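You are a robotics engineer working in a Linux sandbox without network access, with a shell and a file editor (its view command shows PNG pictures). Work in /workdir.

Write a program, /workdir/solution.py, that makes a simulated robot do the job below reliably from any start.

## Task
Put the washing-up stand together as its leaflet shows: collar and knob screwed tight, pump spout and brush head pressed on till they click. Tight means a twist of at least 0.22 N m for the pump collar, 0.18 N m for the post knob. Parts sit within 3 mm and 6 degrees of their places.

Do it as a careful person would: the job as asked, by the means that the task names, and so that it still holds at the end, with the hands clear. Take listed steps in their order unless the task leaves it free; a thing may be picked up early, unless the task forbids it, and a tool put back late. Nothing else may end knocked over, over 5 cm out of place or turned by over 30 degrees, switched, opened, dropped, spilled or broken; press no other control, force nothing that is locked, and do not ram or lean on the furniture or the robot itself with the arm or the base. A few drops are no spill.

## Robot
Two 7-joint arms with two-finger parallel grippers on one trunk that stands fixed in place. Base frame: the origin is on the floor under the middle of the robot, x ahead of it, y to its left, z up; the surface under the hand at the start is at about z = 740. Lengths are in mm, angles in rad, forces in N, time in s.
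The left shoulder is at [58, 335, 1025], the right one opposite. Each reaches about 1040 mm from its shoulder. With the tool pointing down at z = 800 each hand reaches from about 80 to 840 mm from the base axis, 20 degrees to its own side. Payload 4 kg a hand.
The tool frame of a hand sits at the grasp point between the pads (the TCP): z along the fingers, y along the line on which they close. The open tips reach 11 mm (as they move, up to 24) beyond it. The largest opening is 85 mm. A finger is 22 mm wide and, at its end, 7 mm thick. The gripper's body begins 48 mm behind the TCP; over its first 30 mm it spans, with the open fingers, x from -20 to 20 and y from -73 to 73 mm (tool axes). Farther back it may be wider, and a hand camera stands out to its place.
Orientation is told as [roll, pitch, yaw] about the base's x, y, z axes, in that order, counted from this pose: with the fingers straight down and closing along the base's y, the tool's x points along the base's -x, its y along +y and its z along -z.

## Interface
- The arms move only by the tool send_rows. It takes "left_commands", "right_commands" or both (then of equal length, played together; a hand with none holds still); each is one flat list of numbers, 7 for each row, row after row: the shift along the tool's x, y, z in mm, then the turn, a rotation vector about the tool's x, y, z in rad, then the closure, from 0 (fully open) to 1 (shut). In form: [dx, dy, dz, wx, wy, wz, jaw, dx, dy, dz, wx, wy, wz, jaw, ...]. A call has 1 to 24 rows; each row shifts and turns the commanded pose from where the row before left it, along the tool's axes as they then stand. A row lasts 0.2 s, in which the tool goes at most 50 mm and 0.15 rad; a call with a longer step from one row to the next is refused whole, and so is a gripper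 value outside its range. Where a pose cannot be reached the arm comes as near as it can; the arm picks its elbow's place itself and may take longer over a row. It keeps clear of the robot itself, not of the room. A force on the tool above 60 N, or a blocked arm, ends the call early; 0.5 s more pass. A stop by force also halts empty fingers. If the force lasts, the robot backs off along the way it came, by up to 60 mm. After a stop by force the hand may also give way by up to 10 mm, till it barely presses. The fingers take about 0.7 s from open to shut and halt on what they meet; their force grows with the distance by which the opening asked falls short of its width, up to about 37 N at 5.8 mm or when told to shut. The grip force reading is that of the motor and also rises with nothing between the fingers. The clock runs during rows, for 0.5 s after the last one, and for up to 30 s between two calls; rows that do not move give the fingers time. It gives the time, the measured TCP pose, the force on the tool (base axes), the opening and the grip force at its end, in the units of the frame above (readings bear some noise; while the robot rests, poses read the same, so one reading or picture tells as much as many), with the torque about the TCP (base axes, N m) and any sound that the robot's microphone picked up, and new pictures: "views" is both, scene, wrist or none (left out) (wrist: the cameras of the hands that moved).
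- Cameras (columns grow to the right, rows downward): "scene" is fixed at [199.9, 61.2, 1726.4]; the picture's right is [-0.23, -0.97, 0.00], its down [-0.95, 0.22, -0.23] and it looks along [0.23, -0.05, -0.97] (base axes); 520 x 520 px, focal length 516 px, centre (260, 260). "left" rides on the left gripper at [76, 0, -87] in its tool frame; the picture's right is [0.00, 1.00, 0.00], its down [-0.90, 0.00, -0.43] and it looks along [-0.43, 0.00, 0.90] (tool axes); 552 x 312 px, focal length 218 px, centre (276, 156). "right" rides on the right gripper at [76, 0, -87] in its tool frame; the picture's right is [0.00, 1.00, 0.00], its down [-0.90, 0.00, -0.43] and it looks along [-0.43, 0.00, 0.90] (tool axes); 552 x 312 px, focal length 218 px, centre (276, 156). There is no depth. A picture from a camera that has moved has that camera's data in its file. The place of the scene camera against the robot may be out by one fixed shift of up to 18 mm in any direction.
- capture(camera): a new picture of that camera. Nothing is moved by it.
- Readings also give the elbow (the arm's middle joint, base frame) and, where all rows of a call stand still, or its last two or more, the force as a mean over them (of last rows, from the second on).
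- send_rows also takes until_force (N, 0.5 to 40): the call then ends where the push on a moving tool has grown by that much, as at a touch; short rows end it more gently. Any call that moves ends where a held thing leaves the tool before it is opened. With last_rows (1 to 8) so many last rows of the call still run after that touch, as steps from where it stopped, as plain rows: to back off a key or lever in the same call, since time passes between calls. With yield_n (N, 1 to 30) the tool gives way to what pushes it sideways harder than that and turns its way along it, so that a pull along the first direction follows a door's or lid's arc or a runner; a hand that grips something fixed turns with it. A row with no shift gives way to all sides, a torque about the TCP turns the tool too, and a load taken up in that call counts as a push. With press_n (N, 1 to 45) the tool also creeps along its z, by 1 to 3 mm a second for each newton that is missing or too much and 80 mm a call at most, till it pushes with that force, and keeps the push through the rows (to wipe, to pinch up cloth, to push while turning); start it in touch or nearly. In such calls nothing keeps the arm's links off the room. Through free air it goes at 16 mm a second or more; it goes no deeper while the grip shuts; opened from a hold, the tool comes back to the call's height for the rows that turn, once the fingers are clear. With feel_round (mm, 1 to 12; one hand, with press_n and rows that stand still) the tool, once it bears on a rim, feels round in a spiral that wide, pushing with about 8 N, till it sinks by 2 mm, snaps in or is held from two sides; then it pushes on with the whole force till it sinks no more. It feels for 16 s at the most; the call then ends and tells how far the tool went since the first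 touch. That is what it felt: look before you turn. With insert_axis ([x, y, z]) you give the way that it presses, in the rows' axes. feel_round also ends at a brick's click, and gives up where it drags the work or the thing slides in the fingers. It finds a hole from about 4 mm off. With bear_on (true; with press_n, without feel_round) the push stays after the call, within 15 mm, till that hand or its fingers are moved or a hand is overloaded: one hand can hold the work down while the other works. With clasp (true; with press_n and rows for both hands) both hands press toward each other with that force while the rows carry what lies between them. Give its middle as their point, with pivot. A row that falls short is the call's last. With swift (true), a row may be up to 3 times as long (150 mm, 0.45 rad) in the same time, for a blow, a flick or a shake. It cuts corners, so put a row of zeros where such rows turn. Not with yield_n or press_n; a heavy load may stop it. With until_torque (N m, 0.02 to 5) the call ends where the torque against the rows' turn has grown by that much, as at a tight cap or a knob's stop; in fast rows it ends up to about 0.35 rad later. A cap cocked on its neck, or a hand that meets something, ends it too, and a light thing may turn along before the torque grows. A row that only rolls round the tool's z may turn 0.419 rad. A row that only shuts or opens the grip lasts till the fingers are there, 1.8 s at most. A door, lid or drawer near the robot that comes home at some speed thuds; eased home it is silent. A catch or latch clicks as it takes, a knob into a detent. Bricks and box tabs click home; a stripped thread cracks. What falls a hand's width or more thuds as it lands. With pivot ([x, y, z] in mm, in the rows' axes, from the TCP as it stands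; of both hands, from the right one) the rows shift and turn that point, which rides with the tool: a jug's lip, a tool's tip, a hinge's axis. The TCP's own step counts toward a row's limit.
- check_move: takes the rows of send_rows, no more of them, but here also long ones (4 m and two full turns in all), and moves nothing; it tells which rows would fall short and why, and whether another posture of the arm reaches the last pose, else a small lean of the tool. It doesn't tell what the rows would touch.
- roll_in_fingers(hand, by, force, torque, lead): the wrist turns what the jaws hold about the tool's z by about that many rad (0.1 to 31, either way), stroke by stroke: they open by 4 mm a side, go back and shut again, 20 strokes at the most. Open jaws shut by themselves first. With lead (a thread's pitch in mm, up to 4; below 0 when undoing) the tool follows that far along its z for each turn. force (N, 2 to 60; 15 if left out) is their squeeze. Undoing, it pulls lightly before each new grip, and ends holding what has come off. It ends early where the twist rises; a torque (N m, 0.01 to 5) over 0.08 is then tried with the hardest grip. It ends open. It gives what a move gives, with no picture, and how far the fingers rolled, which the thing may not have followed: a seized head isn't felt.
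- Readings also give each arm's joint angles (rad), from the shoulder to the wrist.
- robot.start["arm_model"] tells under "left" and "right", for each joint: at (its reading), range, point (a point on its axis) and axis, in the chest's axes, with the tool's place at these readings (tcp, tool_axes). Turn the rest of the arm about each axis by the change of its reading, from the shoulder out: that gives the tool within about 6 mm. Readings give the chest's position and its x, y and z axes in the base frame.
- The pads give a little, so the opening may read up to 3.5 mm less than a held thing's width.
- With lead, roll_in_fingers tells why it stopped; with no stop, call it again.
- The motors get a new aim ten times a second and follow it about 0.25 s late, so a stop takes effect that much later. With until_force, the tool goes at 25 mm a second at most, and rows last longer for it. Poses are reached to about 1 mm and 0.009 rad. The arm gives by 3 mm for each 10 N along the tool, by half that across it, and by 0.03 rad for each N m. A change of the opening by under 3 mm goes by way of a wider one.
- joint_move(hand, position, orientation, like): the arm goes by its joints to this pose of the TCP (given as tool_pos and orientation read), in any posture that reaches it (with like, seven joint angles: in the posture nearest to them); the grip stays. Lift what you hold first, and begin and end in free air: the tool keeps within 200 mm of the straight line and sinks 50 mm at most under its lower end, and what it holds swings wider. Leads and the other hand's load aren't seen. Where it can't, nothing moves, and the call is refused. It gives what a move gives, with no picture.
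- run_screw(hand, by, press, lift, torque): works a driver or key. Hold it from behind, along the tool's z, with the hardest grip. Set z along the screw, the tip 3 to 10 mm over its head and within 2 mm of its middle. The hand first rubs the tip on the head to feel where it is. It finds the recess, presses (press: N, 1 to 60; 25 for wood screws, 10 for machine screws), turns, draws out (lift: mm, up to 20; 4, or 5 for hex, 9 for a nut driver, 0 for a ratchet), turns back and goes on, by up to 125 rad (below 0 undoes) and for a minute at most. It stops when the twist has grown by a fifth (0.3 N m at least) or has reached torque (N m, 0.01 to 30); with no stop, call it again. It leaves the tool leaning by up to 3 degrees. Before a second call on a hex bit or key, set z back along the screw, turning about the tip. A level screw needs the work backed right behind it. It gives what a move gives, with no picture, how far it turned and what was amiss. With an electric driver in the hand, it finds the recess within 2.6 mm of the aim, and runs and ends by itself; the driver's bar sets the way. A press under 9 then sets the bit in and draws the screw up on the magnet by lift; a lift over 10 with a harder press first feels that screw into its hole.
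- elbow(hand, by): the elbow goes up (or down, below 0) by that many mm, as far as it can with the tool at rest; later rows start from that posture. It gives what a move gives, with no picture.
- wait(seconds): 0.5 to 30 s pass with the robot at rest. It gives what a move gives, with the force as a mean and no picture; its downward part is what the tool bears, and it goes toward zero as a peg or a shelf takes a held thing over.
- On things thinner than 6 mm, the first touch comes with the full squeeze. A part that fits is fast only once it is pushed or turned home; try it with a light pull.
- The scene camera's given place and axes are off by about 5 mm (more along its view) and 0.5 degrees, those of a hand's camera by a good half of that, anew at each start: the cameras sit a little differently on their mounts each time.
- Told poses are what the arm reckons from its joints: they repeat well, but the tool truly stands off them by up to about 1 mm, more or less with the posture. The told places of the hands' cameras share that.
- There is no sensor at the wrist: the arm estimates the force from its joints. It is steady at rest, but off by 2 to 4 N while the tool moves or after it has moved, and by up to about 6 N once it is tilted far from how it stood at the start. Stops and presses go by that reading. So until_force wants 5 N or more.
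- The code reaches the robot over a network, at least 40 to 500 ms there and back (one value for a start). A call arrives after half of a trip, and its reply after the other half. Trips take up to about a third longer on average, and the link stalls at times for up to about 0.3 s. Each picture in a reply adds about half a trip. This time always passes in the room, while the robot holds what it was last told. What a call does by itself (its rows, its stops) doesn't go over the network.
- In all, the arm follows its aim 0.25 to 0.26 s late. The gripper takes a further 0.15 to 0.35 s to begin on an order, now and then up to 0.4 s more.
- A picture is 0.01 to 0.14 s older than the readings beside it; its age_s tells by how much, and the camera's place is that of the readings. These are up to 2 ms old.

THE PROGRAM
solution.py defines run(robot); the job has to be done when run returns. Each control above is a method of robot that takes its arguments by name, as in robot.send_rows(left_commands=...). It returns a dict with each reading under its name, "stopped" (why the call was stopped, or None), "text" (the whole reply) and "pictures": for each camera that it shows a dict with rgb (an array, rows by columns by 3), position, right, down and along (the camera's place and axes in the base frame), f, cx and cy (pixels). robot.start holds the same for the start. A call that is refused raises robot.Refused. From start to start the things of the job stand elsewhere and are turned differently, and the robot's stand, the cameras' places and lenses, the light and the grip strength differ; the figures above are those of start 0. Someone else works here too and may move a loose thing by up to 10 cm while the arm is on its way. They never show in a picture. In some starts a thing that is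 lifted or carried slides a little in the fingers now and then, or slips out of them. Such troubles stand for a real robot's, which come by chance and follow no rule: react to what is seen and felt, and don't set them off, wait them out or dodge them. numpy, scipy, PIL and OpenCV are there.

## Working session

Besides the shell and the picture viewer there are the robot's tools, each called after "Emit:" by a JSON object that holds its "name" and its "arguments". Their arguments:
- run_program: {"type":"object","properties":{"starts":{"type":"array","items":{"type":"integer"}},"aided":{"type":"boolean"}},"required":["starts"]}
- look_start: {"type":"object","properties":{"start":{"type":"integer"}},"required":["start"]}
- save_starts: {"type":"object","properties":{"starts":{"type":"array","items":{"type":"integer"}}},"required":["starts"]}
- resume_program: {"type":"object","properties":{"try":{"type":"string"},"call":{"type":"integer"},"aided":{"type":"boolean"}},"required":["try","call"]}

Start 0 reads:
time_s: 0.0
left_tool_pos: [456.6, 294.4, 1067.8]
left_orientation: [0.0, 0.001, 0.0]
left_force: [0.0, 0.0, 0.0]
left_torque: [0.0, 0.0, 0.0]
left_finger_gap: 85.2
left_gripper_force: 0.0
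left_joint angles: [-0.332, 0.258, -0.546, 1.529, 0.136, 1.393, 2.916]
left_elbow: [157.0, 370.0, 1431.9]
right_tool_pos: [433.1, -154.8, 1063.4]
right_orientation: [0.0, 0.0, 0.0]
right_force: [0.0, 0.0, 0.0]
right_torque: [0.0, 0.0, 0.0]
right_finger_gap: 85.2
right_gripper_force: 0.1
right_joint angles: [-0.096, 0.332, -0.744, 1.496, 0.225, 1.401, 2.484]
right_elbow: [192.0, -350.0, 1424.0]
chest position: [0.0, 0.1, 1024.8]
chest axes: [[1.0, 0.0, 0.0], [0.0, 1.0, 0.0], [0.0, 0.0, 1.0]]
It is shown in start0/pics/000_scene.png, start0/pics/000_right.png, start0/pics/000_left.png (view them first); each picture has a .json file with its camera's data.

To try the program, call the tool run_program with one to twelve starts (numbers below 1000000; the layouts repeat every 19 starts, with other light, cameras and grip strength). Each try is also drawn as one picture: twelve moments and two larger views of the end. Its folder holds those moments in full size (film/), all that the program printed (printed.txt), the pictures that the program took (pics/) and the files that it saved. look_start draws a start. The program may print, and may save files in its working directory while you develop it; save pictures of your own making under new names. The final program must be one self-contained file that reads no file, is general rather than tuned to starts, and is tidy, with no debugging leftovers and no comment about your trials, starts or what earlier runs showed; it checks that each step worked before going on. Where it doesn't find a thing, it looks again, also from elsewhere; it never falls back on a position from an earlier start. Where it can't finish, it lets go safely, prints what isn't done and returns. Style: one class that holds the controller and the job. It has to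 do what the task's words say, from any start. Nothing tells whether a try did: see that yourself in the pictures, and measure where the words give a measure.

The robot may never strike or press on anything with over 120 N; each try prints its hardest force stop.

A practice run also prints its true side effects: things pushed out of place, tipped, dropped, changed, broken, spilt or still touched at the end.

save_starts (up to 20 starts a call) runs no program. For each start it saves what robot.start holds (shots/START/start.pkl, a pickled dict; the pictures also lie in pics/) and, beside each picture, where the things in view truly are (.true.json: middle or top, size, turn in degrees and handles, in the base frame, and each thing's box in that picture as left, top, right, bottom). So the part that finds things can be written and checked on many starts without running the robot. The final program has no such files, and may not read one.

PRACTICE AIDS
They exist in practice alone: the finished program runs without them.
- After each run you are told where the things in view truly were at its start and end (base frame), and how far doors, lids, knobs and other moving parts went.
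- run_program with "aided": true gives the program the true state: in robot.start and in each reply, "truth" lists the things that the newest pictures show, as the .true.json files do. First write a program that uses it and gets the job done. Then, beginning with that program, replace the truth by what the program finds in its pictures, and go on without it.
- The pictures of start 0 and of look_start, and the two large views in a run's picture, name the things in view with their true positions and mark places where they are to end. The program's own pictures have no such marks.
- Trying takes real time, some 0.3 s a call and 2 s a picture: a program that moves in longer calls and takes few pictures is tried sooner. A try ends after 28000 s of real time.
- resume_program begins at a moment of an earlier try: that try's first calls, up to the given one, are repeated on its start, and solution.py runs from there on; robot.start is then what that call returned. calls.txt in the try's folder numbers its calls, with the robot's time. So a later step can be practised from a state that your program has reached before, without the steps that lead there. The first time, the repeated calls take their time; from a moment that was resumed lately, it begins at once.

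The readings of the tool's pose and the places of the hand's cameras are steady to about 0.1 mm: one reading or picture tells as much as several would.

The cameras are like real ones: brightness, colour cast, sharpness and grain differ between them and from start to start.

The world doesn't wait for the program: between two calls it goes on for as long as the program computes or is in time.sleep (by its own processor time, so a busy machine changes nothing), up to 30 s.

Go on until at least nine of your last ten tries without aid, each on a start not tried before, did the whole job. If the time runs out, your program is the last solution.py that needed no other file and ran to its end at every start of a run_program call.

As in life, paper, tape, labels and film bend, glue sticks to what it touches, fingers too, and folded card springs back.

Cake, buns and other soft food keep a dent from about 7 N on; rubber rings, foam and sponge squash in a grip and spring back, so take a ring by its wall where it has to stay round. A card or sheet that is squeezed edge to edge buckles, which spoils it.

```bash
cd /workdir; ls -laR . | head -50; cat start0/pics/*.json; nproc; free -g; python3 -c "import cv2, scipy, numpy; print(cv2.__version__, scipy.__version__, numpy.__version__)"; python3 --version
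```

```text
.:
total 16
drwxr-xr-x  4 agent agent 4096 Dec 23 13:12 .
drwxr-xr-x 22 root  root  4096 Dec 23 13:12 ..
drwxr-xr-x  2 agent agent 4096 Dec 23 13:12 pics
drwxr-xr-x  3 agent agent 4096 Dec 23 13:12 start0

./pics:
total 8
drwxr-xr-x 2 agent agent 4096 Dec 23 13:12 .
drwxr-xr-x 4 agent agent 4096 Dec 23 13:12 ..

./start0:
total 12
drwxr-xr-x 3 agent agent 4096 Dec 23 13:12 .
drwxr-xr-x 4 agent agent 4096 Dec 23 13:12 ..
drwxr-xr-x 2 agent agent 4096 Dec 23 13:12 pics

./start0/pics:
total 888
drwxr-xr-x 2 agent agent   4096 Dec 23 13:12 .
drwxr-xr-x 3 agent agent   4096 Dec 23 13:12 ..
-rw-r--r-- 1 agent agent    195 Jan  1  1970 000_left.json
-rw-r--r-- 1 agent agent 227574 Jan  1  1970 000_left.png
-rw-r--r-- 1 agent agent    192 Jan  1  1970 000_right.json
-rw-r--r-- 1 agent agent 280753 Jan  1  1970 000_right.png
-rw-r--r-- 1 agent agent    193 Jan  1  1970 000_scene.json
-rw-r--r-- 1 agent agent 375330 Jan  1  1970 000_scene.png
{"position": [379.9, 294.3, 1154.7], "right": [0.0012, 1.0, -0.0007], "down": [0.9031, -0.0007, 0.4296], "along": [0.4296, -0.0011, -0.9031], "f": 218.4, "cx": 276.0, "cy": 156.0, "age_s": 0.037}{"position": [356.5, -154.2, 1149.4], "right": [0.0006, 1.0, -0.0013], "down": [0.9024, 0.0, 0.4308], "along": [0.4308, -0.0015, -0.9024], "f": 218.4, "cx": 276.0, "cy": 156.0, "age_s": 0.028}{"position": [199.9, 61.2, 1726.4], "right": [-0.227, -0.9739, 0.0], "down": [-0.9473, 0.2209, -0.232], "along": [0.226, -0.0527, -0.9727], "f": 515.6, "cx": 260.0, "cy": 260.0, "age_s": 0.014}2
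               total        used        free      shared  buff/cache   available
Mem:               3           0           3           0           0           3
Swap:              0           0           0
4.12.0 1.16.1 2.3.5
Python 3.13.15
```

View /workdir/start0/pics/000_scene.png

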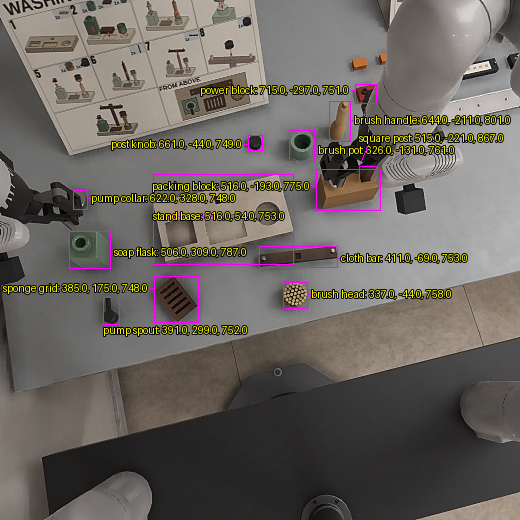

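View /workdir/start0/pics/000_right.png

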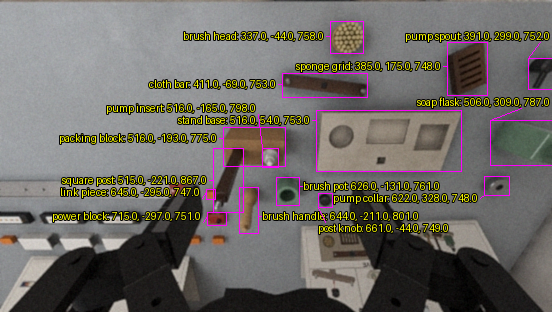

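View /workdir/start0/pics/000_left.png

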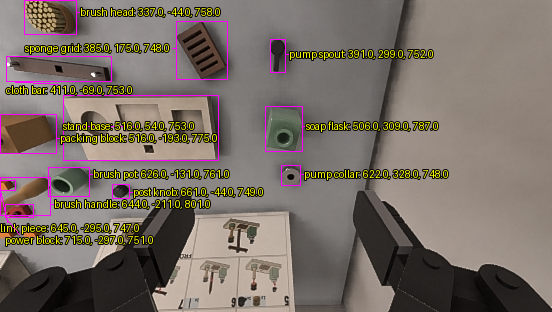

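Emit:
{"name": "save_starts", "arguments": {"starts": [0,1,2,3,4,5,6,7,8,9,10,11,12,13,14,15,16,17,18]}}

```text
shots/0: start.pkl, pics/000_scene.true.json, pics/000_right.true.json, pics/000_left.true.json
shots/1: start.pkl, pics/000_scene.true.json, pics/000_right.true.json, pics/000_left.true.json
shots/2: start.pkl, pics/000_scene.true.json, pics/000_right.true.json, pics/000_left.true.json
shots/3: start.pkl, pics/000_scene.true.json, pics/000_right.true.json, pics/000_left.true.json
shots/4: start.pkl, pics/000_scene.true.json, pics/000_right.true.json, pics/000_left.true.json
shots/5: start.pkl, pics/000_scene.true.json, pics/000_right.true.json, pics/000_left.true.json
shots/6: start.pkl, pics/000_scene.true.json, pics/000_right.true.json, pics/000_left.true.json
shots/7: start.pkl, pics/000_scene.true.json, pics/000_right.true.json, pics/000_left.true.json
shots/8: start.pkl, pics/000_scene.true.json, pics/000_right.true.json, pics/000_left.true.json
shots/9: start.pkl, pics/000_scene.true.json, pics/000_right.true.json, pics/000_left.true.json
shots/10: start.pkl, pics/000_scene.true.json, pics/000_right.true.json, pics/000_left.true.json
shots/11: start.pkl, pics/000_scene.true.json, pics/000_right.true.json, pics/000_left.true.json
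shots/12: start.pkl, pics/000_scene.true.json, pics/000_right.true.json, pics/000_left.true.json
shots/13: start.pkl, pics/000_scene.true.json, pics/000_right.true.json, pics/000_left.true.json
shots/14: start.pkl, pics/000_scene.true.json, pics/000_right.true.json, pics/000_left.true.json
shots/15: start.pkl, pics/000_scene.true.json, pics/000_right.true.json, pics/000_left.true.json
shots/16: start.pkl, pics/000_scene.true.json, pics/000_right.true.json, pics/000_left.true.json
shots/17: start.pkl, pics/000_scene.true.json, pics/000_right.true.json, pics/000_left.true.json
shots/18: start.pkl, pics/000_scene.true.json, pics/000_right.true.json, pics/000_left.true.json
```

Emit:
{"name": "look_start", "arguments": {"start": 1}}

```text
time_s: 0.0
left_tool_pos: [470.3, 273.0, 1037.7]
left_orientation: [0.002, 0.0, 0.002]
left_force: [0.0, 0.0, 0.0]
left_torque: [0.0, 0.0, 0.0]
left_finger_gap: 85.3
left_gripper_force: 0.1
left_joint angles: [-0.3, 0.326, -0.599, 1.555, 0.188, 1.319, 2.819]
left_elbow: [183.0, 375.1, 1424.9]
right_tool_pos: [439.3, -136.3, 1055.6]
right_orientation: [0.002, -0.002, 0.0]
right_force: [0.0, 0.0, 0.0]
right_torque: [0.0, 0.0, 0.0]
right_finger_gap: 85.3
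right_gripper_force: 0.0
right_joint angles: [0.0, 0.356, -0.672, 1.475, 0.222, 1.388, 2.461]
right_elbow: [203.2, -336.9, 1421.1]
chest position: [0.1, -0.1, 1024.7]
chest axes: [[1.0, 0.0004, 0.0], [-0.0004, 1.0, 0.0], [0.0, 0.0, 1.0]]
pictures: runs/002_start1/pics/000_scene.png, runs/002_start1/pics/000_right.png, runs/002_start1/pics/000_left.png
```

```bash
cd /workdir; ls shots/0 shots/0/pics; cat shots/0/pics/000_scene.true.json; echo; cat shots/0/pics/000_right.true.json; python3 -c "
import pickle
d=pickle.load(open('shots/0/start.pkl','rb'))
for k,v in d.items():
    if k=='pictures':
        for c,p in v.items(): print(c,{a:(b.shape if a=='rgb' else b) for a,b in p.items()})
    else: print(k,repr(v))
"
```

```text
shots/0:
pics
start.pkl

shots/0/pics:
000_left.json
000_left.png
000_left.true.json
000_right.json
000_right.png
000_right.true.json
000_scene.json
000_scene.png
000_scene.true.json
{"time_s": 0.0, "things": [{"name": "stand base", "centre": [516.0, 54.0, 753.0], "size": [250.0, 120.0, 26.0], "yaw": -90.0, "tilt": 0, "foot_top_z": [740.0, 766.0], "box": [153, 174, 293, 264]}, {"name": "soap flask", "centre": [506.0, 309.0, 787.0], "size": [52.0, 52.0, 94.0], "yaw": 169.0, "tilt": 0, "foot_top_z": [740.0, 834.0], "box": [69, 231, 110, 268]}, {"name": "pump insert", "centre": [516.0, -165.0, 798.0], "size": [28.0, 28.0, 108.0], "yaw": -91.0, "tilt": 0, "foot_top_z": [744.0, 852.0]}, {"name": "sponge grid", "centre": [385.0, 175.0, 748.0], "size": [72.0, 48.0, 16.0], "yaw": -154.0, "tilt": 0, "foot_top_z": [740.0, 756.0], "box": [154, 276, 198, 322]}, {"name": "brush pot", "centre": [626.0, -131.0, 761.0], "size": [46.0, 46.0, 42.0], "yaw": 124.0, "tilt": 0, "foot_top_z": [740.0, 782.0], "box": [289, 130, 314, 161]}, {"name": "brush handle", "centre":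 [644.0, -211.0, 801.0], "size": [30.0, 30.0, 121.0], "yaw": -10.0, "tilt": 0, "foot_top_z": [740.0, 861.0], "box": [329, 101, 350, 141]}, {"name": "square post", "centre": [515.0, -221.0, 867.0], "size": [16.0, 16.0, 194.0], "yaw": -91.0, "tilt": 0, "foot_top_z": [770.0, 964.0], "box": [359, 166, 377, 183]}, {"name": "cloth bar", "centre": [411.0, -69.0, 753.0], "size": [150.0, 22.0, 26.0], "yaw": -97.0, "tilt": 0, "foot_top_z": [740.0, 766.0], "box": [259, 246, 337, 267]}, {"name": "pump collar", "centre": [622.0, 328.0, 748.0], "size": [39.0, 39.0, 16.0], "yaw": -6.0, "tilt": 0, "foot_top_z": [740.0, 756.0], "box": [73, 190, 87, 209]}, {"name": "pump spout", "centre": [391.0, 299.0, 752.0], "size": [24.0, 48.0, 24.0], "yaw": 85.0, "tilt": 0, "foot_top_z": [740.0, 764.0], "box": [103, 297, 119, 324]}, {"name": "brush head", "centre": [337.0, -44.0, 758.0], "size": [43.0, 43.0, 36.0], "yaw": 32.0, "tilt": 0, "foot_top_z": [740.0, 776.0], "box": [283, 282, 307, 308]}, {"name": "post knob", "centre": [661.0, -44.0, 749.0], "size": [27.0, 27.0, 19.0], "yaw": -98.0, "tilt": 0, "foot_top_z": [740.0, 759.0], "box": [248, 135, 262, 150]}, {"name": "packing block", "centre": [516.0, -193.0, 775.0], "size": [104.0, 48.0, 70.0], "yaw": -91.0, "tilt": 0, "foot_top_z": [740.0, 810.0], "box": [316, 169, 380, 210]}, {"name": "link piece", "centre": [645.0, -295.0, 747.0], "size": [28.0, 18.0, 14.0], "yaw": -90.0, "tilt": 0, "foot_top_z": [740.0, 754.0]}, {"name": "power block", "centre": [715.0, -297.0, 751.0], "size": [41.0, 28.0, 22.0], "yaw": -90.0, "tilt": 0, "foot_top_z": [740.0, 762.0], "box": [355, 84, 376, 103]}]}
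{"time_s": 0.0, "things": [{"name": "stand base", "centre": [516.0, 54.0, 753.0], "size": [250.0, 120.0, 26.0], "yaw": -90.0, "tilt": 0, "foot_top_z": [740.0, 766.0], "box": [316, 110, 461, 171]}, {"name": "soap flask", "centre": [506.0, 309.0, 787.0], "size": [52.0, 52.0, 94.0], "yaw": 169.0, "tilt": 0, "foot_top_z": [740.0, 834.0], "box": [490, 120, 552, 165]}, {"name": "pump insert", "centre": [516.0, -165.0, 798.0], "size": [28.0, 28.0, 108.0], "yaw": -91.0, "tilt": 0, "foot_top_z": [744.0, 852.0], "box": [262, 148, 278, 167]}, {"name": "sponge grid", "centre": [385.0, 175.0, 748.0], "size": [72.0, 48.0, 16.0], "yaw": -154.0, "tilt": 0, "foot_top_z": [740.0, 756.0], "box": [447, 42, 487, 95]}, {"name": "brush pot", "centre": [626.0, -131.0, 761.0], "size": [46.0, 46.0, 42.0], "yaw": 124.0, "tilt": 0, "foot_top_z": [740.0, 782.0], "box": [276, 177, 299, 205]}, {"name": "brush handle", "centre": [644.0, -211.0, 801.0], "size": [30.0, 30.0, 121.0], "yaw": -10.0, "tilt": 0, "foot_top_z": [740.0, 861.0], "box": [239, 187, 258, 233]}, {"name": "square post", "centre": [515.0, -221.0, 867.0], "size": [16.0, 16.0, 194.0], "yaw": -91.0, "tilt": 0, "foot_top_z": [770.0, 964.0], "box": [213, 148, 243, 212]}, {"name": "cloth bar", "centre": [411.0, -69.0, 753.0], "size": [150.0, 22.0, 26.0], "yaw": -97.0, "tilt": 0, "foot_top_z": [740.0, 766.0], "box": [282, 73, 367, 97]}, {"name": "pump collar", "centre": [622.0, 328.0, 748.0], "size": [39.0, 39.0, 16.0], "yaw": -6.0, "tilt": 0, "foot_top_z": [740.0, 756.0], "box": [484, 176, 509, 195]}, {"name": "pump spout", "centre": [391.0, 299.0, 752.0], "size": [24.0, 48.0, 24.0], "yaw": 85.0, "tilt": 0, "foot_top_z": [740.0, 764.0], "box": [528, 58, 552, 89]}, {"name": "brush head", "centre": [337.0, -44.0, 758.0], "size": [43.0, 43.0, 36.0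], "yaw": 32.0, "tilt": 0, "foot_top_z": [740.0, 776.0], "box": [330, 21, 363, 53]}, {"name": "post knob", "centre": [661.0, -44.0, 749.0], "size": [27.0, 27.0, 19.0], "yaw": -98.0, "tilt": 0, "foot_top_z": [740.0, 759.0], "box": [318, 193, 332, 207]}, {"name": "packing block", "centre": [516.0, -193.0, 775.0], "size": [104.0, 48.0, 70.0], "yaw": -91.0, "tilt": 0, "foot_top_z": [740.0, 810.0], "box": [223, 127, 285, 166]}, {"name": "link piece", "centre": [645.0, -295.0, 747.0], "size": [28.0, 18.0, 14.0], "yaw": -90.0, "tilt": 0, "foot_top_z": [740.0, 754.0], "box": [206, 189, 215, 199]}, {"name": "power block", "centre": [715.0, -297.0, 751.0], "size": [41.0, 28.0, 22.0], "yaw": -90.0, "tilt": 0, "foot_top_z": [740.0, 762.0], "box": [207, 212, 226, 225]}]}stopped None
text 'time_s: 0.0\nleft_tool_pos: [456.6, 294.4, 1067.8]\nleft_orientation: [0.0, 0.001, 0.0]\nleft_force: [0.0, 0.0, 0.0]\nleft_torque: [0.0, 0.0, 0.0]\nleft_finger_gap: 85.2\nleft_gripper_force: 0.0\nleft_joint angles: [-0.332, 0.258, -0.546, 1.529, 0.136, 1.393, 2.916]\nleft_elbow: [157.0, 370.0, 1431.9]\nright_tool_pos: [433.1, -154.8, 1063.4]\nright_orientation: [0.0, 0.0, 0.0]\nright_force: [0.0, 0.0, 0.0]\nright_torque: [0.0, 0.0, 0.0]\nright_finger_gap: 85.2\nright_gripper_force: 0.1\nright_joint angles: [-0.096, 0.332, -0.744, 1.496, 0.225, 1.401, 2.484]\nright_elbow: [192.0, -350.0, 1424.0]\nchest position: [0.0, 0.1, 1024.8]\nchest axes: [[1.0, 0.0, 0.0], [0.0, 1.0, 0.0], [0.0, 0.0, 1.0]]'
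time_s 0.0
left_tool_pos [456.6, 294.4, 1067.8]
left_orientation [0.0, 0.001, 0.0]
left_force [0.0, 0.0, 0.0]
left_torque [0.0, 0.0, 0.0]
left_finger_gap 85.2
left_gripper_force 0.0
left_joint angles [-0.332, 0.258, -0.546, 1.529, 0.136, 1.393, 2.916]
left_elbow [157.0, 370.0, 1431.9]
right_tool_pos [433.1, -154.8, 1063.4]
right_orientation [0.0, 0.0, 0.0]
right_force [0.0, 0.0, 0.0]
right_torque [0.0, 0.0, 0.0]
right_finger_gap 85.2
right_gripper_force 0.1
right_joint angles [-0.096, 0.332, -0.744, 1.496, 0.225, 1.401, 2.484]
right_elbow [192.0, -350.0, 1424.0]
chest position [0.0, 0.1, 1024.8]
chest axes [[1.0, 0.0, 0.0], [0.0, 1.0, 0.0], [0.0, 0.0, 1.0]]
scene {'position': array([ 199.9,   61.2, 1726.4]), 'right': array([-0.227 , -0.9739,  0.    ]), 'down': array([-0.9473,  0.2209, -0.232 ]), 'along': array([ 0.226 , -0.0527, -0.9727]), 'f': 515.6, 'cx': 260.0, 'cy': 260.0, 'age_s': 0.014, 'rgb': (520, 520, 3)}
right {'position': array([ 356.5, -154.2, 1149.4]), 'right': array([ 6.0e-04,  1.0e+00, -1.3e-03]), 'down': array([0.9024, 0.    , 0.4308]), 'along': array([ 0.4308, -0.0015, -0.9024]), 'f': 218.4, 'cx': 276.0, 'cy': 156.0, 'age_s': 0.028, 'rgb': (312, 552, 3)}
left {'position': array([ 379.9,  294.3, 1154.7]), 'right': array([ 1.2e-03,  1.0e+00, -7.0e-04]), 'down': array([ 9.031e-01, -7.000e-04,  4.296e-01]), 'along': array([ 0.4296, -0.0011, -0.9031]), 'f': 218.4, 'cx': 276.0, 'cy': 156.0, 'age_s': 0.037, 'rgb': (312, 552, 3)}
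arm_model {'left': {'at': [-0.33091, 0.25883, -0.54681, 1.52838, 0.13544, 1.3933, 2.91662], 'range': [[-3.05433, 3.05433], [-2.19911, 2.19911], [-3.05433, 3.05433], [0.03491, 2.53073], [-3.05433, 3.05433], [-2.04204, 2.04204], [-3.05433, 3.05433]], 'point': [[60.0, 330.0, -128.4], [58.3, 335.1, 0.0], [107.1, 358.6, 203.4], [156.8, 369.9, 407.6], [355.5, 317.9, 371.4], [457.0, 294.5, 352.6], [456.8, 294.3, 185.2]], 'axis': [[0.0, 0.0, -1.0], [-0.3249, 0.9457, 0.0], [0.2421, 0.0832, 0.9667], [0.1978, 0.9712, -0.1331], [0.9593, -0.2197, -0.1775], [0.2232, 0.9748, -0.0003], [-0.0011, 0.0, -1.0]], 'slides': [False, False, False, False, False, False, False], 'tcp': [456.7, 294.3, 43.1], 'tool_axes': [[-1.0, 0.0001, 0.0011], [0.0001, 1.0, 0.0], [-0.0011, 0.0, -1.0]]}, 'right': {'at': [-0.09634, 0.33179, -0.74421, 1.49557, 0.22602, 1.40202, 2.48273], 'range': [[-3.05433, 3.05433], [-2.19911, 2.19911], [-3.05433, 3.05433], [0.03491, 2.53073], [-3.05433, 3.05433], [-2.04204, 2.04204], [-3.05433, 3.05433]], 'point': [[60.0, -330.0, -128.4], [59.5, -335.3, 0.0], [127.1, -348.3, 198.9], [191.7, -349.8, 399.2], [350.6, -219.0, 365.6], [433.1, -155.0, 347.8], [433.0, -154.9, 180.4]], 'axis': [[0.0, 0.0, 1.0], [0.0962, 0.9954, 0.0], [-0.3243, 0.0314, -0.9454], [-0.5667, 0.7938, 0.2207], [-0.7797, -0.6032, 0.168], [-0.612, 0.7909, -0.0002], [-0.0002, 0.0001, 1.0]], 'slides': [False, False, False, False, False, False, False], 'tcp': [433.0, -154.9, 38.3], 'tool_axes': [[-1.0, 0.0003, -0.0002], [0.0003, 1.0, -0.0001], [0.0002, -0.0001, -1.0]]}}
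```

```bash
cd /workdir; python3 -c "
from PIL import Image
for part,rng in enumerate([range(0,6),range(6,12),range(12,18)]):
    M=Image.new('RGB',(520*3,520*2))
    for k,i in enumerate(rng):
        M.paste(Image.open(f'shots/{i}/pics/000_scene.png'),((k%3)*520,(k//3)*520))
    M.save(f'/tmp/m{part}.png')
"
```

```text
(no output)
```

View /tmp/m0.png

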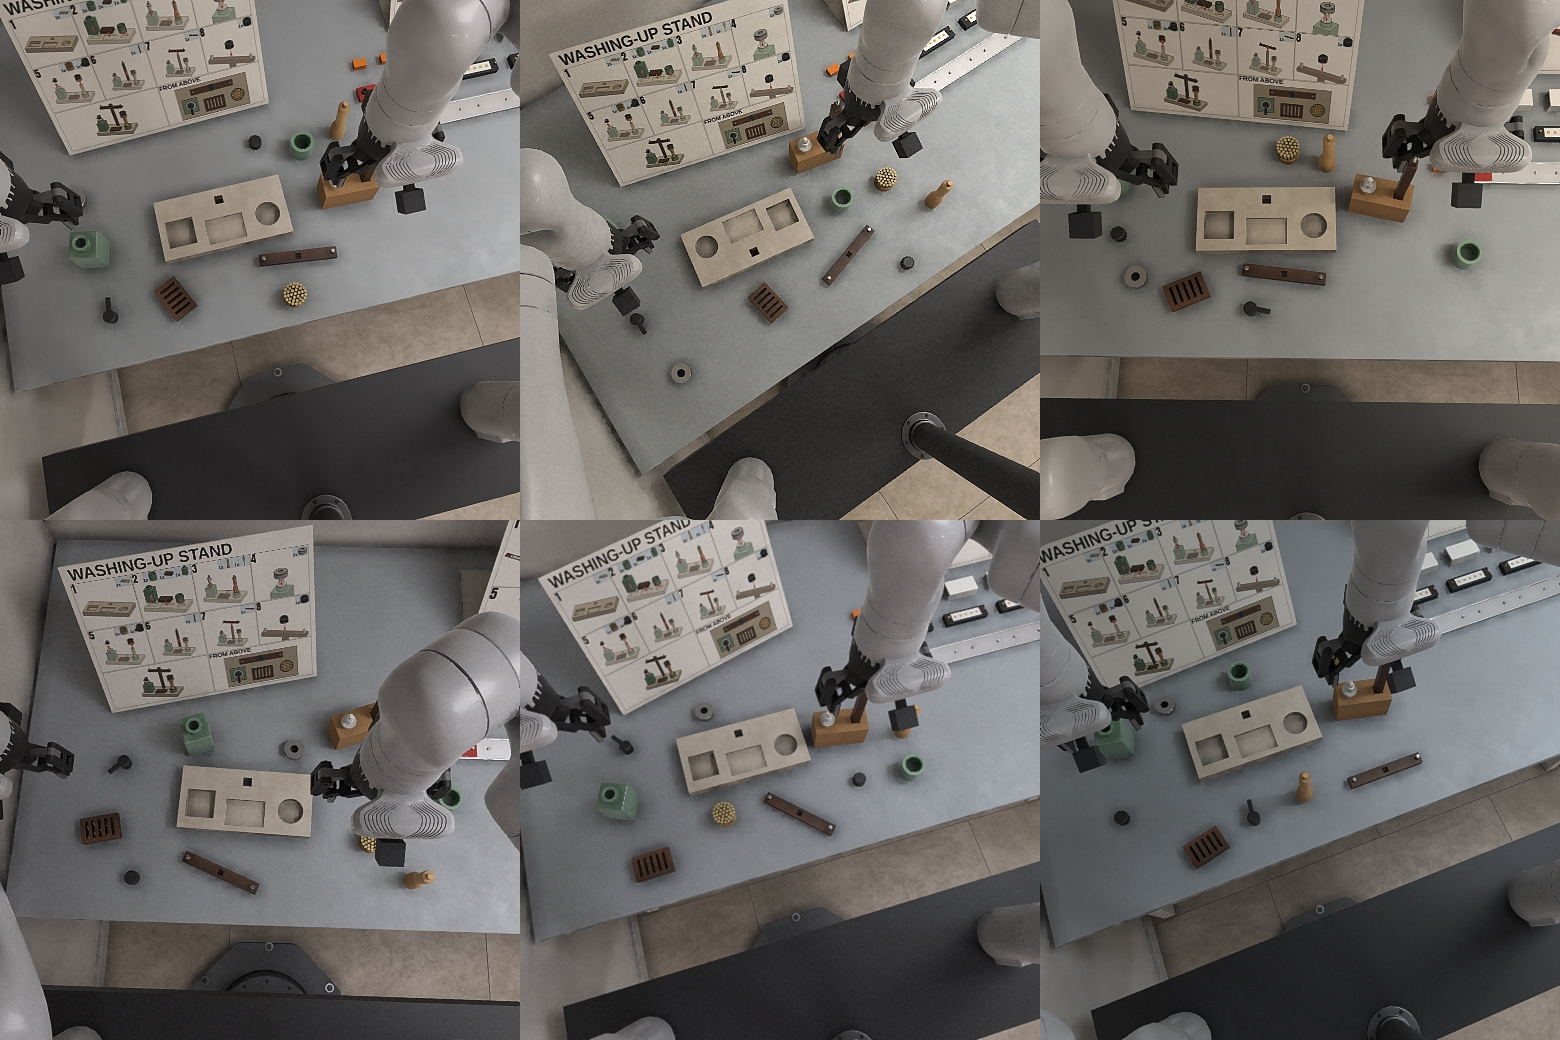

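View /tmp/m1.png

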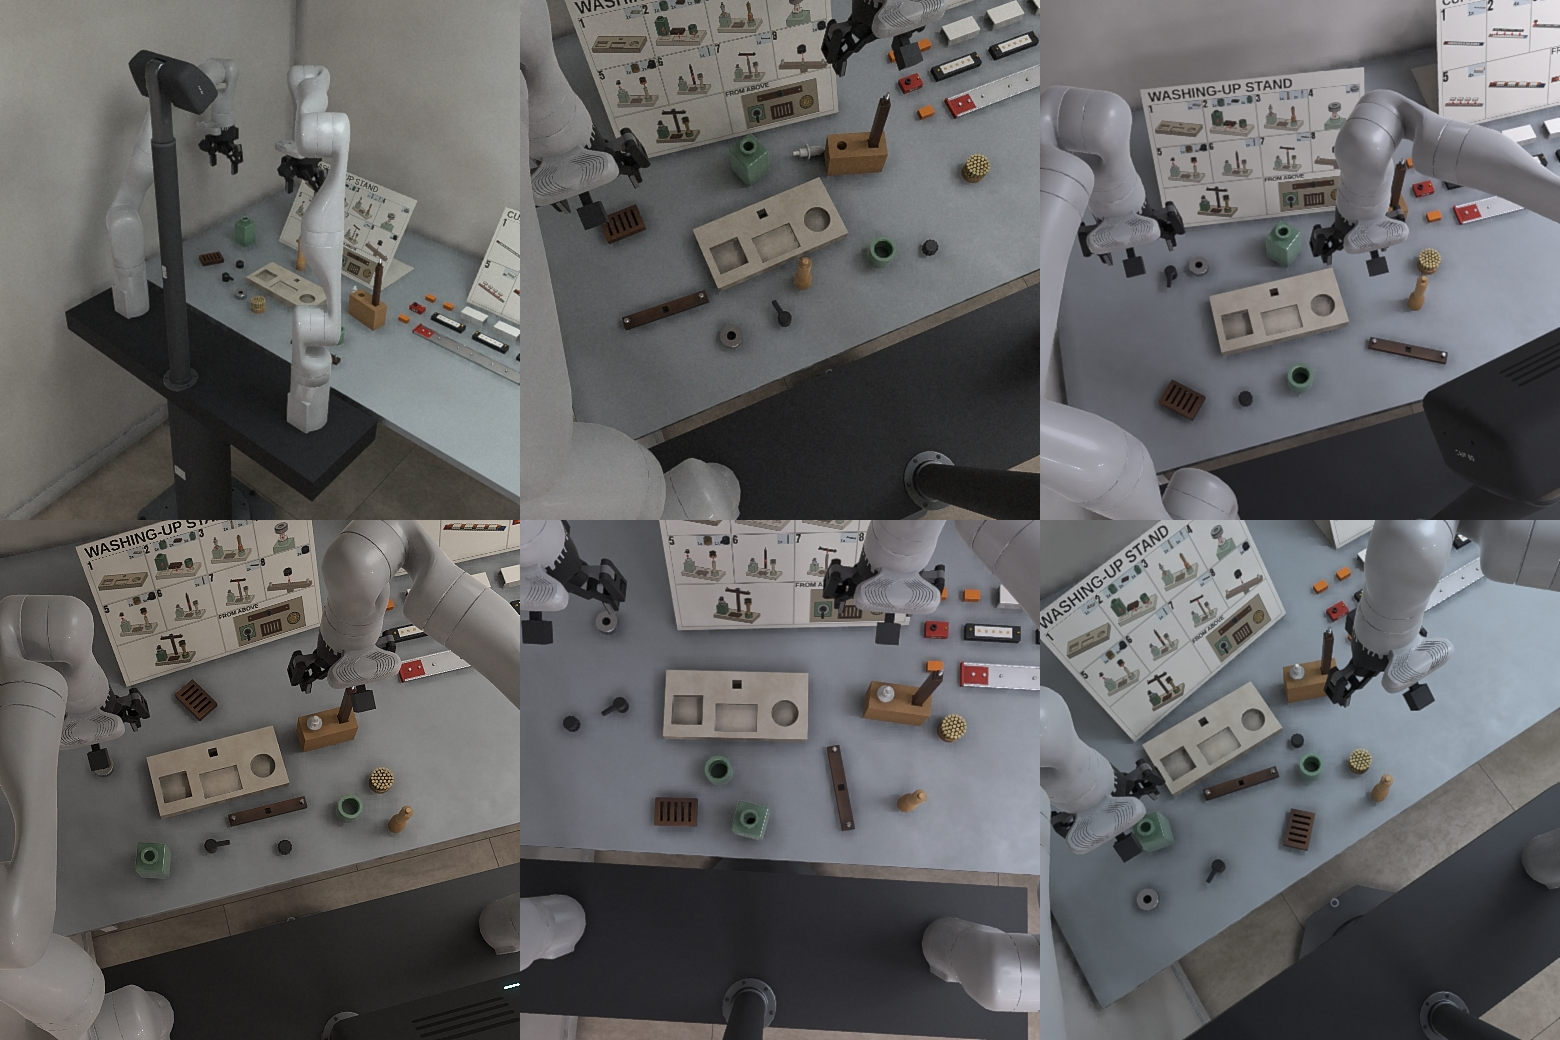

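View /tmp/m2.png

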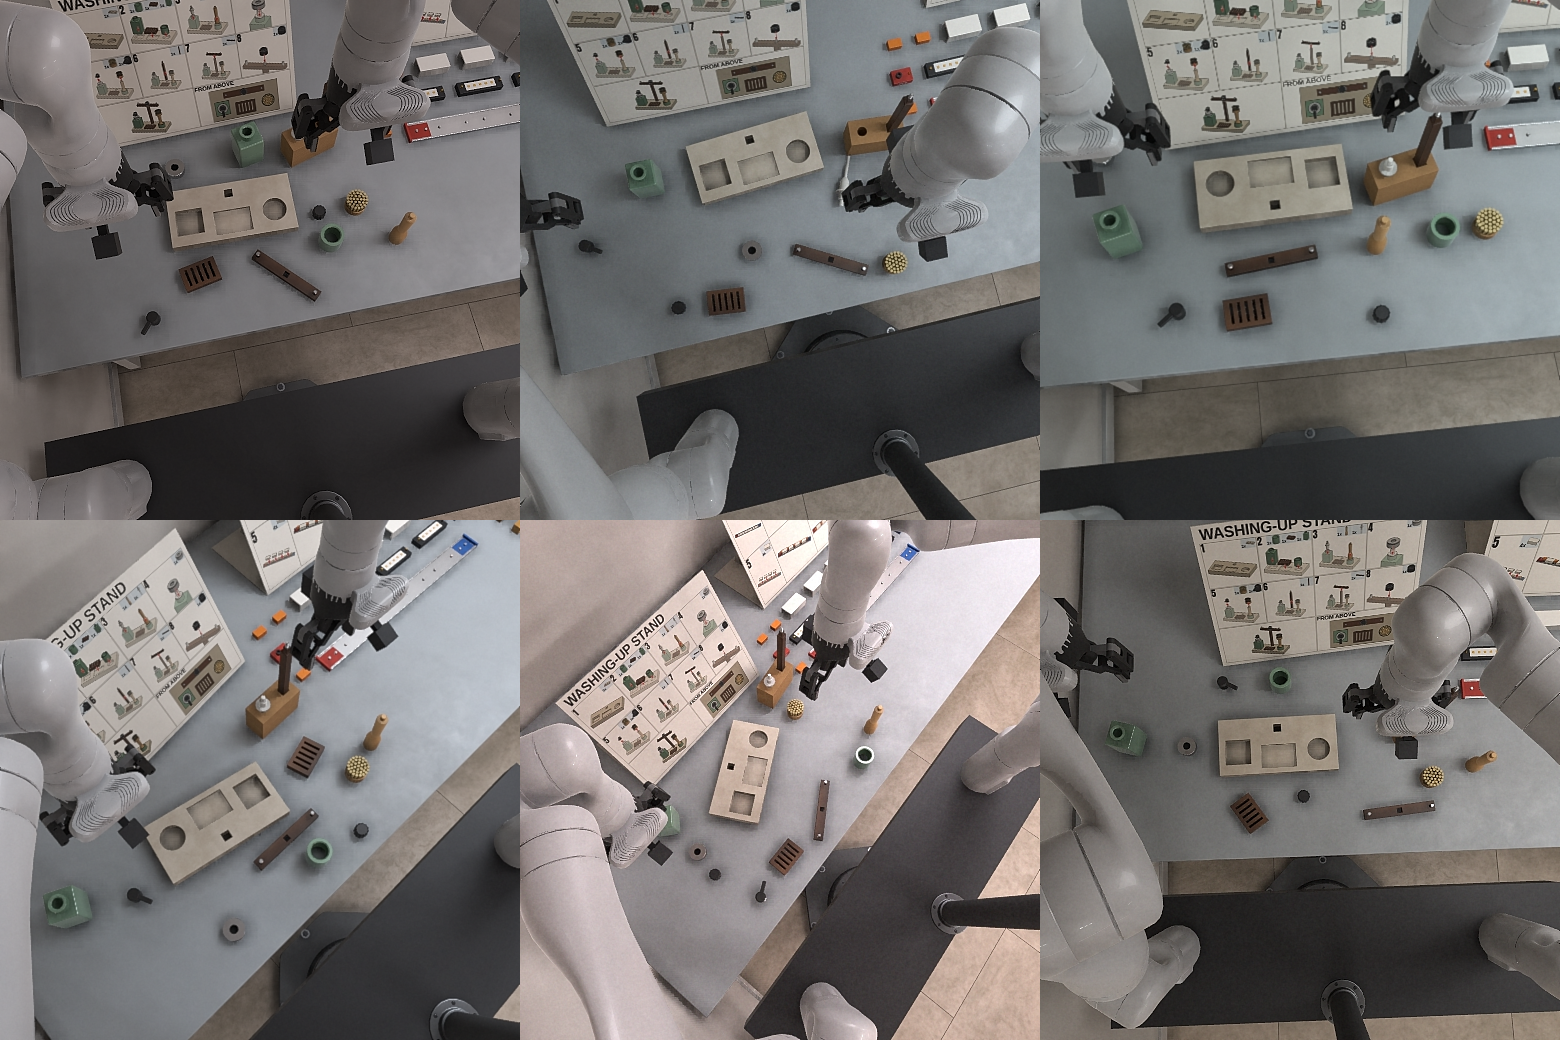

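```bash
cd /workdir; mkdir -p dev; cat > dev/truth.py <<'E'
import json,glob,pickle
def truth(i):
    T={}
    for f in glob.glob(f'/workdir/shots/{i}/pics/*.true.json'):
        for t in json.load(open(f))['things']: T[t['name']]=t
    return T
def start(i): return pickle.load(open(f'/workdir/shots/{i}/start.pkl','rb'))
E
python3 -c "
import sys; sys.path.insert(0,'dev')
from truth import *
A=[truth(i) for i in range(19)]
names=sorted(set(n for T in A for n in T))
for n in names:
    print(n, set(tuple(T[n]['size']) for T in A if n in T), set(tuple(T[n]['foot_top_z']) for T in A if n in T), set(T[n]['tilt'] for T in A if n in T))
    print('   ',' '.join('%d,%d,%d'%(T[n]['centre'][0],T[n]['centre'][1],T[n]['yaw']) if n in T else '-' for T in A))
for i in range(19):
    s=start(i); p=s['pictures']['scene']; print(i,s['left_tool_pos'],s['right_tool_pos'],p['position'],p['f'],s['pictures']['left']['f'],s['pictures']['right']['f'],s['chest position'])
"
```

```text
brush handle {(30.0, 30.0, 121.0)} {(740.0, 861.0)} {0}
    644,-211,-10 316,-299,153 596,-32,-46 374,-255,-25 489,-293,-71 387,-13,-18 554,97,77 324,60,-120 369,-141,107 286,-193,20 295,-250,25 337,-138,-87 413,-257,-75 452,-176,-144 460,-126,-172 390,-281,-127 346,-263,-31 414,-302,-56 604,-238,-108
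brush head {(43.0, 43.0, 36.0)} {(740.0, 776.0)} {0}
    337,-44,32 409,-241,46 619,41,143 445,-178,57 416,104,-24 645,-176,123 301,52,30 397,-320,-153 443,-194,104 373,-188,17 430,-324,107 409,-141,-52 496,-193,75 299,-85,-4 475,-310,170 368,-213,-57 526,-180,-127 391,-208,141 356,-155,124
brush pot {(46.0, 46.0, 42.0)} {(740.0, 782.0)} {0}
    626,-131,124 423,-137,129 420,-280,129 527,-323,-57 405,-278,44 663,20,85 342,-203,-71 316,-87,157 278,120,-34 334,-113,73 331,76,141 451,-54,90 431,-125,83 445,-107,149 470,-234,40 304,-40,154 311,-178,-89 612,103,-12 321,-275,157
cloth bar {(150.0, 22.0, 26.0)} {(740.0, 766.0)} {0}
    411,-69,-97 320,-84,106 383,44,-96 378,99,-112 380,-38,46 376,-176,90 262,-192,95 368,299,-93 280,-94,62 370,35,-90 316,-135,13 502,76,-104 379,-24,-137 334,33,-120 450,46,-83 365,-20,-90 314,-11,-60 324,-138,-84 325,-8,-83
lamp module {(99.0, 28.0, 21.0)} {(740.0, 761.0)} {0}
    - - - - - - - - - - - - - - - 665,-398,-90 - - -
link piece {(28.0, 18.0, 14.0)} {(740.0, 754.0)} {0}
    645,-295,-90 545,-295,-90 595,-245,-90 - 645,-295,-90 645,-295,-90 - 545,-295,-90 545,-245,-90 595,-245,-90 545,-295,-90 645,-295,-90 - 595,-195,-90 645,-295,-90 595,-295,-90 595,-295,-90 595,-245,-90 545,-295,-90
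packing block {(104.0, 48.0, 70.0)} {(740.0, 810.0)} {0}
    516,-193,-91 541,-150,-102 518,-127,-102 665,-155,-70 522,-163,-100 520,-185,-103 479,-209,-101 504,-121,-108 564,-126,-87 494,-113,-89 464,-223,-95 599,-151,-112 645,-128,-73 551,-103,-95 566,-177,-77 572,-181,-88 609,-200,-82 507,-181,-73 455,-234,-80
post knob {(27.0, 27.0, 19.0)} {(740.0, 759.0)} {0}
    661,-44,-98 238,-175,-158 453,346,-172 363,263,-24 414,-173,-75 466,324,164 432,250,-172 293,-175,-33 271,227,104 295,21,43 401,343,-63 515,-64,15 494,-117,50 311,345,-179 345,-119,-78 280,-132,-40 413,265,-77 361,62,156 371,343,156
power block {(41.0, 28.0, 22.0)} {(740.0, 762.0)} {0}
    715,-297,-90 615,-297,-90 665,-247,-90 - - - - 615,-297,-90 615,-247,-90 - 615,-297,-90 715,-297,-90 - - 715,-297,-90 665,-297,-90 665,-297,-90 665,-247,-90 -
pump collar {(39.0, 39.0, 16.0)} {(740.0, 756.0)} {0}
    622,328,-6 307,330,41 373,307,-54 620,-33,-62 645,91,-32 660,182,73 315,136,171 280,210,91 562,253,172 532,319,-131 591,299,-70 406,335,134 647,152,-151 387,180,-167 667,316,56 311,162,49 479,251,-132 477,308,-72 288,156,-39
pump insert {(28.0, 28.0, 108.0)} {(744.0, 852.0), (723.0, 778.0), (724.0, 777.0), (726.0, 774.0)} {0, 82}
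    516,-165,-91 546,-123,-102 524,-100,-102 655,-129,-70 527,-135,-100 527,-157,-103 524,-129,-60 548,-72,-21 563,-99,-87 493,-85,-89 466,-195,-95 610,-125,-112 636,-101,-73 482,-32,-105 560,-150,-77 570,-153,-88 605,-172,-82 499,-155,-73 528,-130,176
pump spout {(24.0, 48.0, 24.0)} {(740.0, 764.0)} {0}
    391,299,85 435,350,-89 316,90,-10 576,305,-137 620,270,127 387,92,85 346,218,-6 285,118,100 550,313,-106 329,142,-4 433,269,-144 381,206,-153 335,247,-129 464,486,-34 372,209,-141 465,246,-65 305,227,25 610,218,-29 538,340,124
soap flask {(52.0, 52.0, 94.0)} {(740.0, 834.0)} {0}
    506,309,169 622,311,6 555,361,175 635,155,19 491,292,-112 611,289,168 553,339,87 563,63,-161 548,79,131 322,260,-107 246,15,78 501,262,-14 654,-2,-78 567,349,-1 510,282,105 531,344,-114 578,246,-132 491,427,75 551,77,122
sponge grid {(72.0, 48.0, 16.0)} {(740.0, 756.0)} {0}
    385,175,-154 329,111,9 349,216,-66 453,330,-78 361,259,92 357,193,103 395,342,151 548,319,-88 300,340,-132 623,117,-150 257,146,-88 363,31,-45 413,139,-79 301,252,83 368,91,-86 457,-163,107 311,131,-91 329,178,35 332,267,-21
square post {(16.0, 16.0, 194.0)} {(770.0, 964.0)} {0}
    515,-221,-91 535,-178,-102 513,-154,-102 674,-181,-70 517,-190,-100 514,-212,-103 474,-237,-101 495,-148,-108 565,-154,-87 495,-141,-89 462,-251,-95 589,-177,-112 653,-155,-73 549,-131,-95 572,-204,-77 573,-209,-88 613,-227,-82 516,-208,-73 461,-262,-80
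stand base {(250.0, 120.0, 26.0)} {(740.0, 766.0)} {0}
    516,54,-90 465,72,81 482,78,-89 512,57,-92 535,35,-90 540,38,-91 431,43,-92 427,79,-88 422,123,-91 467,109,-89 450,55,-88 610,74,-90 528,56,-91 566,133,-86 575,33,92 477,54,79 520,29,-63 471,112,-89 429,60,-93
stand leaflet {(420.0, 193.0, 265.0)} {(740.0, 1005.0)} {0}
    - 751,9,-105 - 828,150,-77 - 828,81,-86 715,41,-93 734,56,-97 732,78,-98 - 701,-29,-85 - - - 778,6,-86 - 767,-1,-90 773,29,-84 706,31,-88
0 [456.6, 294.4, 1067.8] [433.1, -154.8, 1063.4] [ 199.9   61.2 1726.4] 515.6 218.4 218.4 [0.0, 0.1, 1024.8]
1 [470.3, 273.0, 1037.7] [439.3, -136.3, 1055.6] [ 232.7  149.  1765. ] 493.2 218.4 218.4 [0.1, -0.1, 1024.7]
2 [399.2, 228.5, 1113.5] [434.7, -149.4, 1115.7] [ 143.2   14.2 1767.6] 583.2 218.4 218.4 [-0.1, 0.0, 1024.7]
3 [494.5, 356.9, 1019.4] [447.8, -104.0, 1127.1] [ 297.7   30.7 1763. ] 540.0 218.4 218.4 [0.1, -0.2, 1024.5]
4 [473.4, 266.4, 1103.0] [438.9, -138.6, 1072.4] [ 155.    66.  1694.4] 491.4 218.4 218.4 [-0.1, -0.1, 1024.7]
5 [484.0, 246.1, 1049.7] [443.9, -119.3, 1060.4] [ 133.6  100.1 1709.8] 523.3 218.4 218.4 [0.1, 0.2, 1024.8]
6 [499.6, 379.1, 1027.8] [374.7, -41.0, 1128.0] [ -960.  -1089.2  2026. ] 714.3 218.4 218.4 [0.2, -0.0, 1024.6]
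7 [455.5, 296.4, 1057.6] [529.0, -122.4, 1020.7] [  73.5  198.2 1738.9] 581.0 218.4 218.4 [0.0, -0.1, 1024.6]
8 [434.2, 327.6, 1094.2] [376.2, 1.3, 1030.8] [-100.5  238.2 2044.2] 714.3 218.4 218.4 [0.1, 0.1, 1024.9]
9 [474.6, 265.3, 1061.5] [451.0, -83.5, 1110.5] [  58.3  129.  2068.1] 714.3 218.4 218.4 [0.1, 0.1, 1024.9]
10 [486.3, 243.2, 1067.0] [524.1, -143.2, 1028.1] [ 157.9  -24.2 1805.9] 608.5 218.4 218.4 [-0.1, -0.1, 1024.8]
11 [482.0, 251.2, 1020.6] [438.6, -138.6, 1061.3] [ 219.9  127.5 1756.7] 537.9 218.4 218.4 [-0.0, -0.1, 1024.7]
12 [411.1, 205.9, 1094.1] [448.6, -102.6, 1123.1] [ 116.3   85.4 1734.1] 526.4 218.4 218.4 [-0.0, 0.2, 1024.7]
13 [439.3, 435.6, 1100.9] [374.3, -25.7, 1093.9] [ 269.5  155.3 1771.5] 517.0 218.4 218.4 [-0.0, -0.2, 1024.7]
14 [497.4, 217.5, 1047.1] [518.4, -163.7, 1041.6] [ 111.2   36.6 1771.4] 653.1 218.4 218.4 [0.0, -0.1, 1024.8]
15 [511.9, 182.1, 1027.1] [497.6, -217.8, 1023.9] [ 221.9  183.3 1687.6] 513.9 218.4 218.4 [0.1, -0.1, 1024.8]
16 [510.8, 284.7, 1026.7] [438.1, -139.7, 1047.4] [ 252.3  241.7 1720.6] 412.1 218.4 218.4 [0.1, -0.2, 1024.8]
17 [508.9, 367.5, 1097.5] [454.6, -68.9, 1050.1] [ 252.1   65.6 1773.5] 486.2 218.4 218.4 [0.1, -0.1, 1024.7]
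18 [402.0, 223.8, 1115.7] [373.8, -38.5, 1069.6] [  84.6 -590.6 1442.6] 492.8 218.4 218.4 [0.1, 0.0, 1024.8]
```

```bash
cd /workdir; cat > dev/lib0.py <<'E'
import numpy as np, cv2, pickle, time, os
from scipy.spatial.transform import Rotation as Rot
np.set_printoptions(precision=2, suppress=True, linewidth=200)
R0=np.diag([-1.,1,-1])
def ori(r=0,p=0,y=0): return Rot.from_euler('xyz',[r,p,y]).as_matrix()@R0
def rpy(R): return Rot.from_matrix(R@R0).as_euler('xyz')
D=np.pi/180
class Dev:
    def __init__(s,robot):
        s.r=robot; s.last=robot.start; s.jaw={'left':0,'right':0}; s.n=0
        s.cmd={h:s.pose(h) for h in s.jaw}
        s.T={}
        s.note(robot.start)
    def note(s,o):
        s.last={**s.last,**o}
        for t in o.get('truth',[]) or []: s.T[t['name']]=t
        return o
    def pose(s,h): return np.array(s.last[h+'_tool_pos'],float), ori(*s.last[h+'_orientation'])
    def rows(s,h,p,R,step=45,turn=0.14,jaw=None):
        p0,Ra=s.cmd[h]
        p=np.array(p,float)
        w=Rot.from_matrix(Ra.T@R).as_rotvec()
        n=max(1,int(np.ceil(max(np.linalg.norm(p-p0)/step,np.linalg.norm(w)/turn))))
        out=[];Rc=Ra
        for i in range(n):
            out.append([*(Rc.T@(p-p0)/n),*(w/n),s.jaw[h]]); Rc=Rc@Rot.from_rotvec(w/n).as_matrix()
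        return out
    def move(s,h,p,R=None,step=45,turn=0.14,jaw=None,**k):
        if R is None: R=s.cmd[h][1]
        if jaw is not None: s.jaw[h]=jaw
        rows=s.rows(h,p,R,step,turn)
        for i in range(0,len(rows),24):
            o=s.note(s.r.send_rows(**{h+'_commands':[float(x) for r in rows[i:i+24] for x in r]},**k))
            if o['stopped']:
                print('STOP',o['stopped']); s.cmd[h]=s.pose(h); return o
        s.cmd[h]=(np.array(p,float),R)
        q,Q=s.pose(h)
        print('move',h,np.array(p),'err',q-p,Rot.from_matrix(Q@R.T).as_rotvec()/D,'F',o[h+'_force'],'t',o['time_s'])
        return o
    def grip(s,h,j):
        s.jaw[h]=j
        o=s.note(s.r.send_rows(**{h+'_commands':[0,0,0,0,0,0,j]}))
        print('grip',j,o[h+'_finger_gap'],o[h+'_gripper_force'])
        return o
    def snap(s,h,name):
        o=s.note(s.r.capture(camera=h))
        pickle.dump(dict(pic=o['pictures'][h],state={k:v for k,v in s.last.items() if k not in('pictures','arm_model')},T=dict(s.T)),open(f'{name}.pkl','wb'))
        return o
    def camat(s,h,target,dist,R):
        along=R@np.array([-0.43,0,0.903]); c=np.array(target)-dist*along
        return c-R@np.array([76,0,-87.])
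E
cat dev/lib0.py - > solution.py <<'E'
def run(robot):
    d=Dev(robot); print(os.getcwd(), os.listdir('.'))
    print(robot.start['truth'])
    L=d.T['stand leaflet']; c=np.array(L['centre']); yaw=(L['yaw']+90)*D
    ex=np.array([np.cos(yaw),np.sin(yaw),0]); ey=np.array([-np.sin(yaw),np.cos(yaw),0])
    foot=c-96*ex; foot[2]=740
    up=np.array([0,0,265.])+134*ex
    d.move('right',[400,-300,1100])
    R=ori(0,-37*D,yaw)
    k=0
    for v in (0.75,0.5,0.25):
        for u in (150,50,-50,-150):
            t=foot+v*up+u*ey
            d.move('left',d.camat('left',t,165,R)+[0,0,0],R)
            o=d.snap('left',f'leaf{k}');k+=1
    print(o['text']); print({k:v for k,v in o.items() if k not in('pictures','text')})
E
```

```text
(no output)
```

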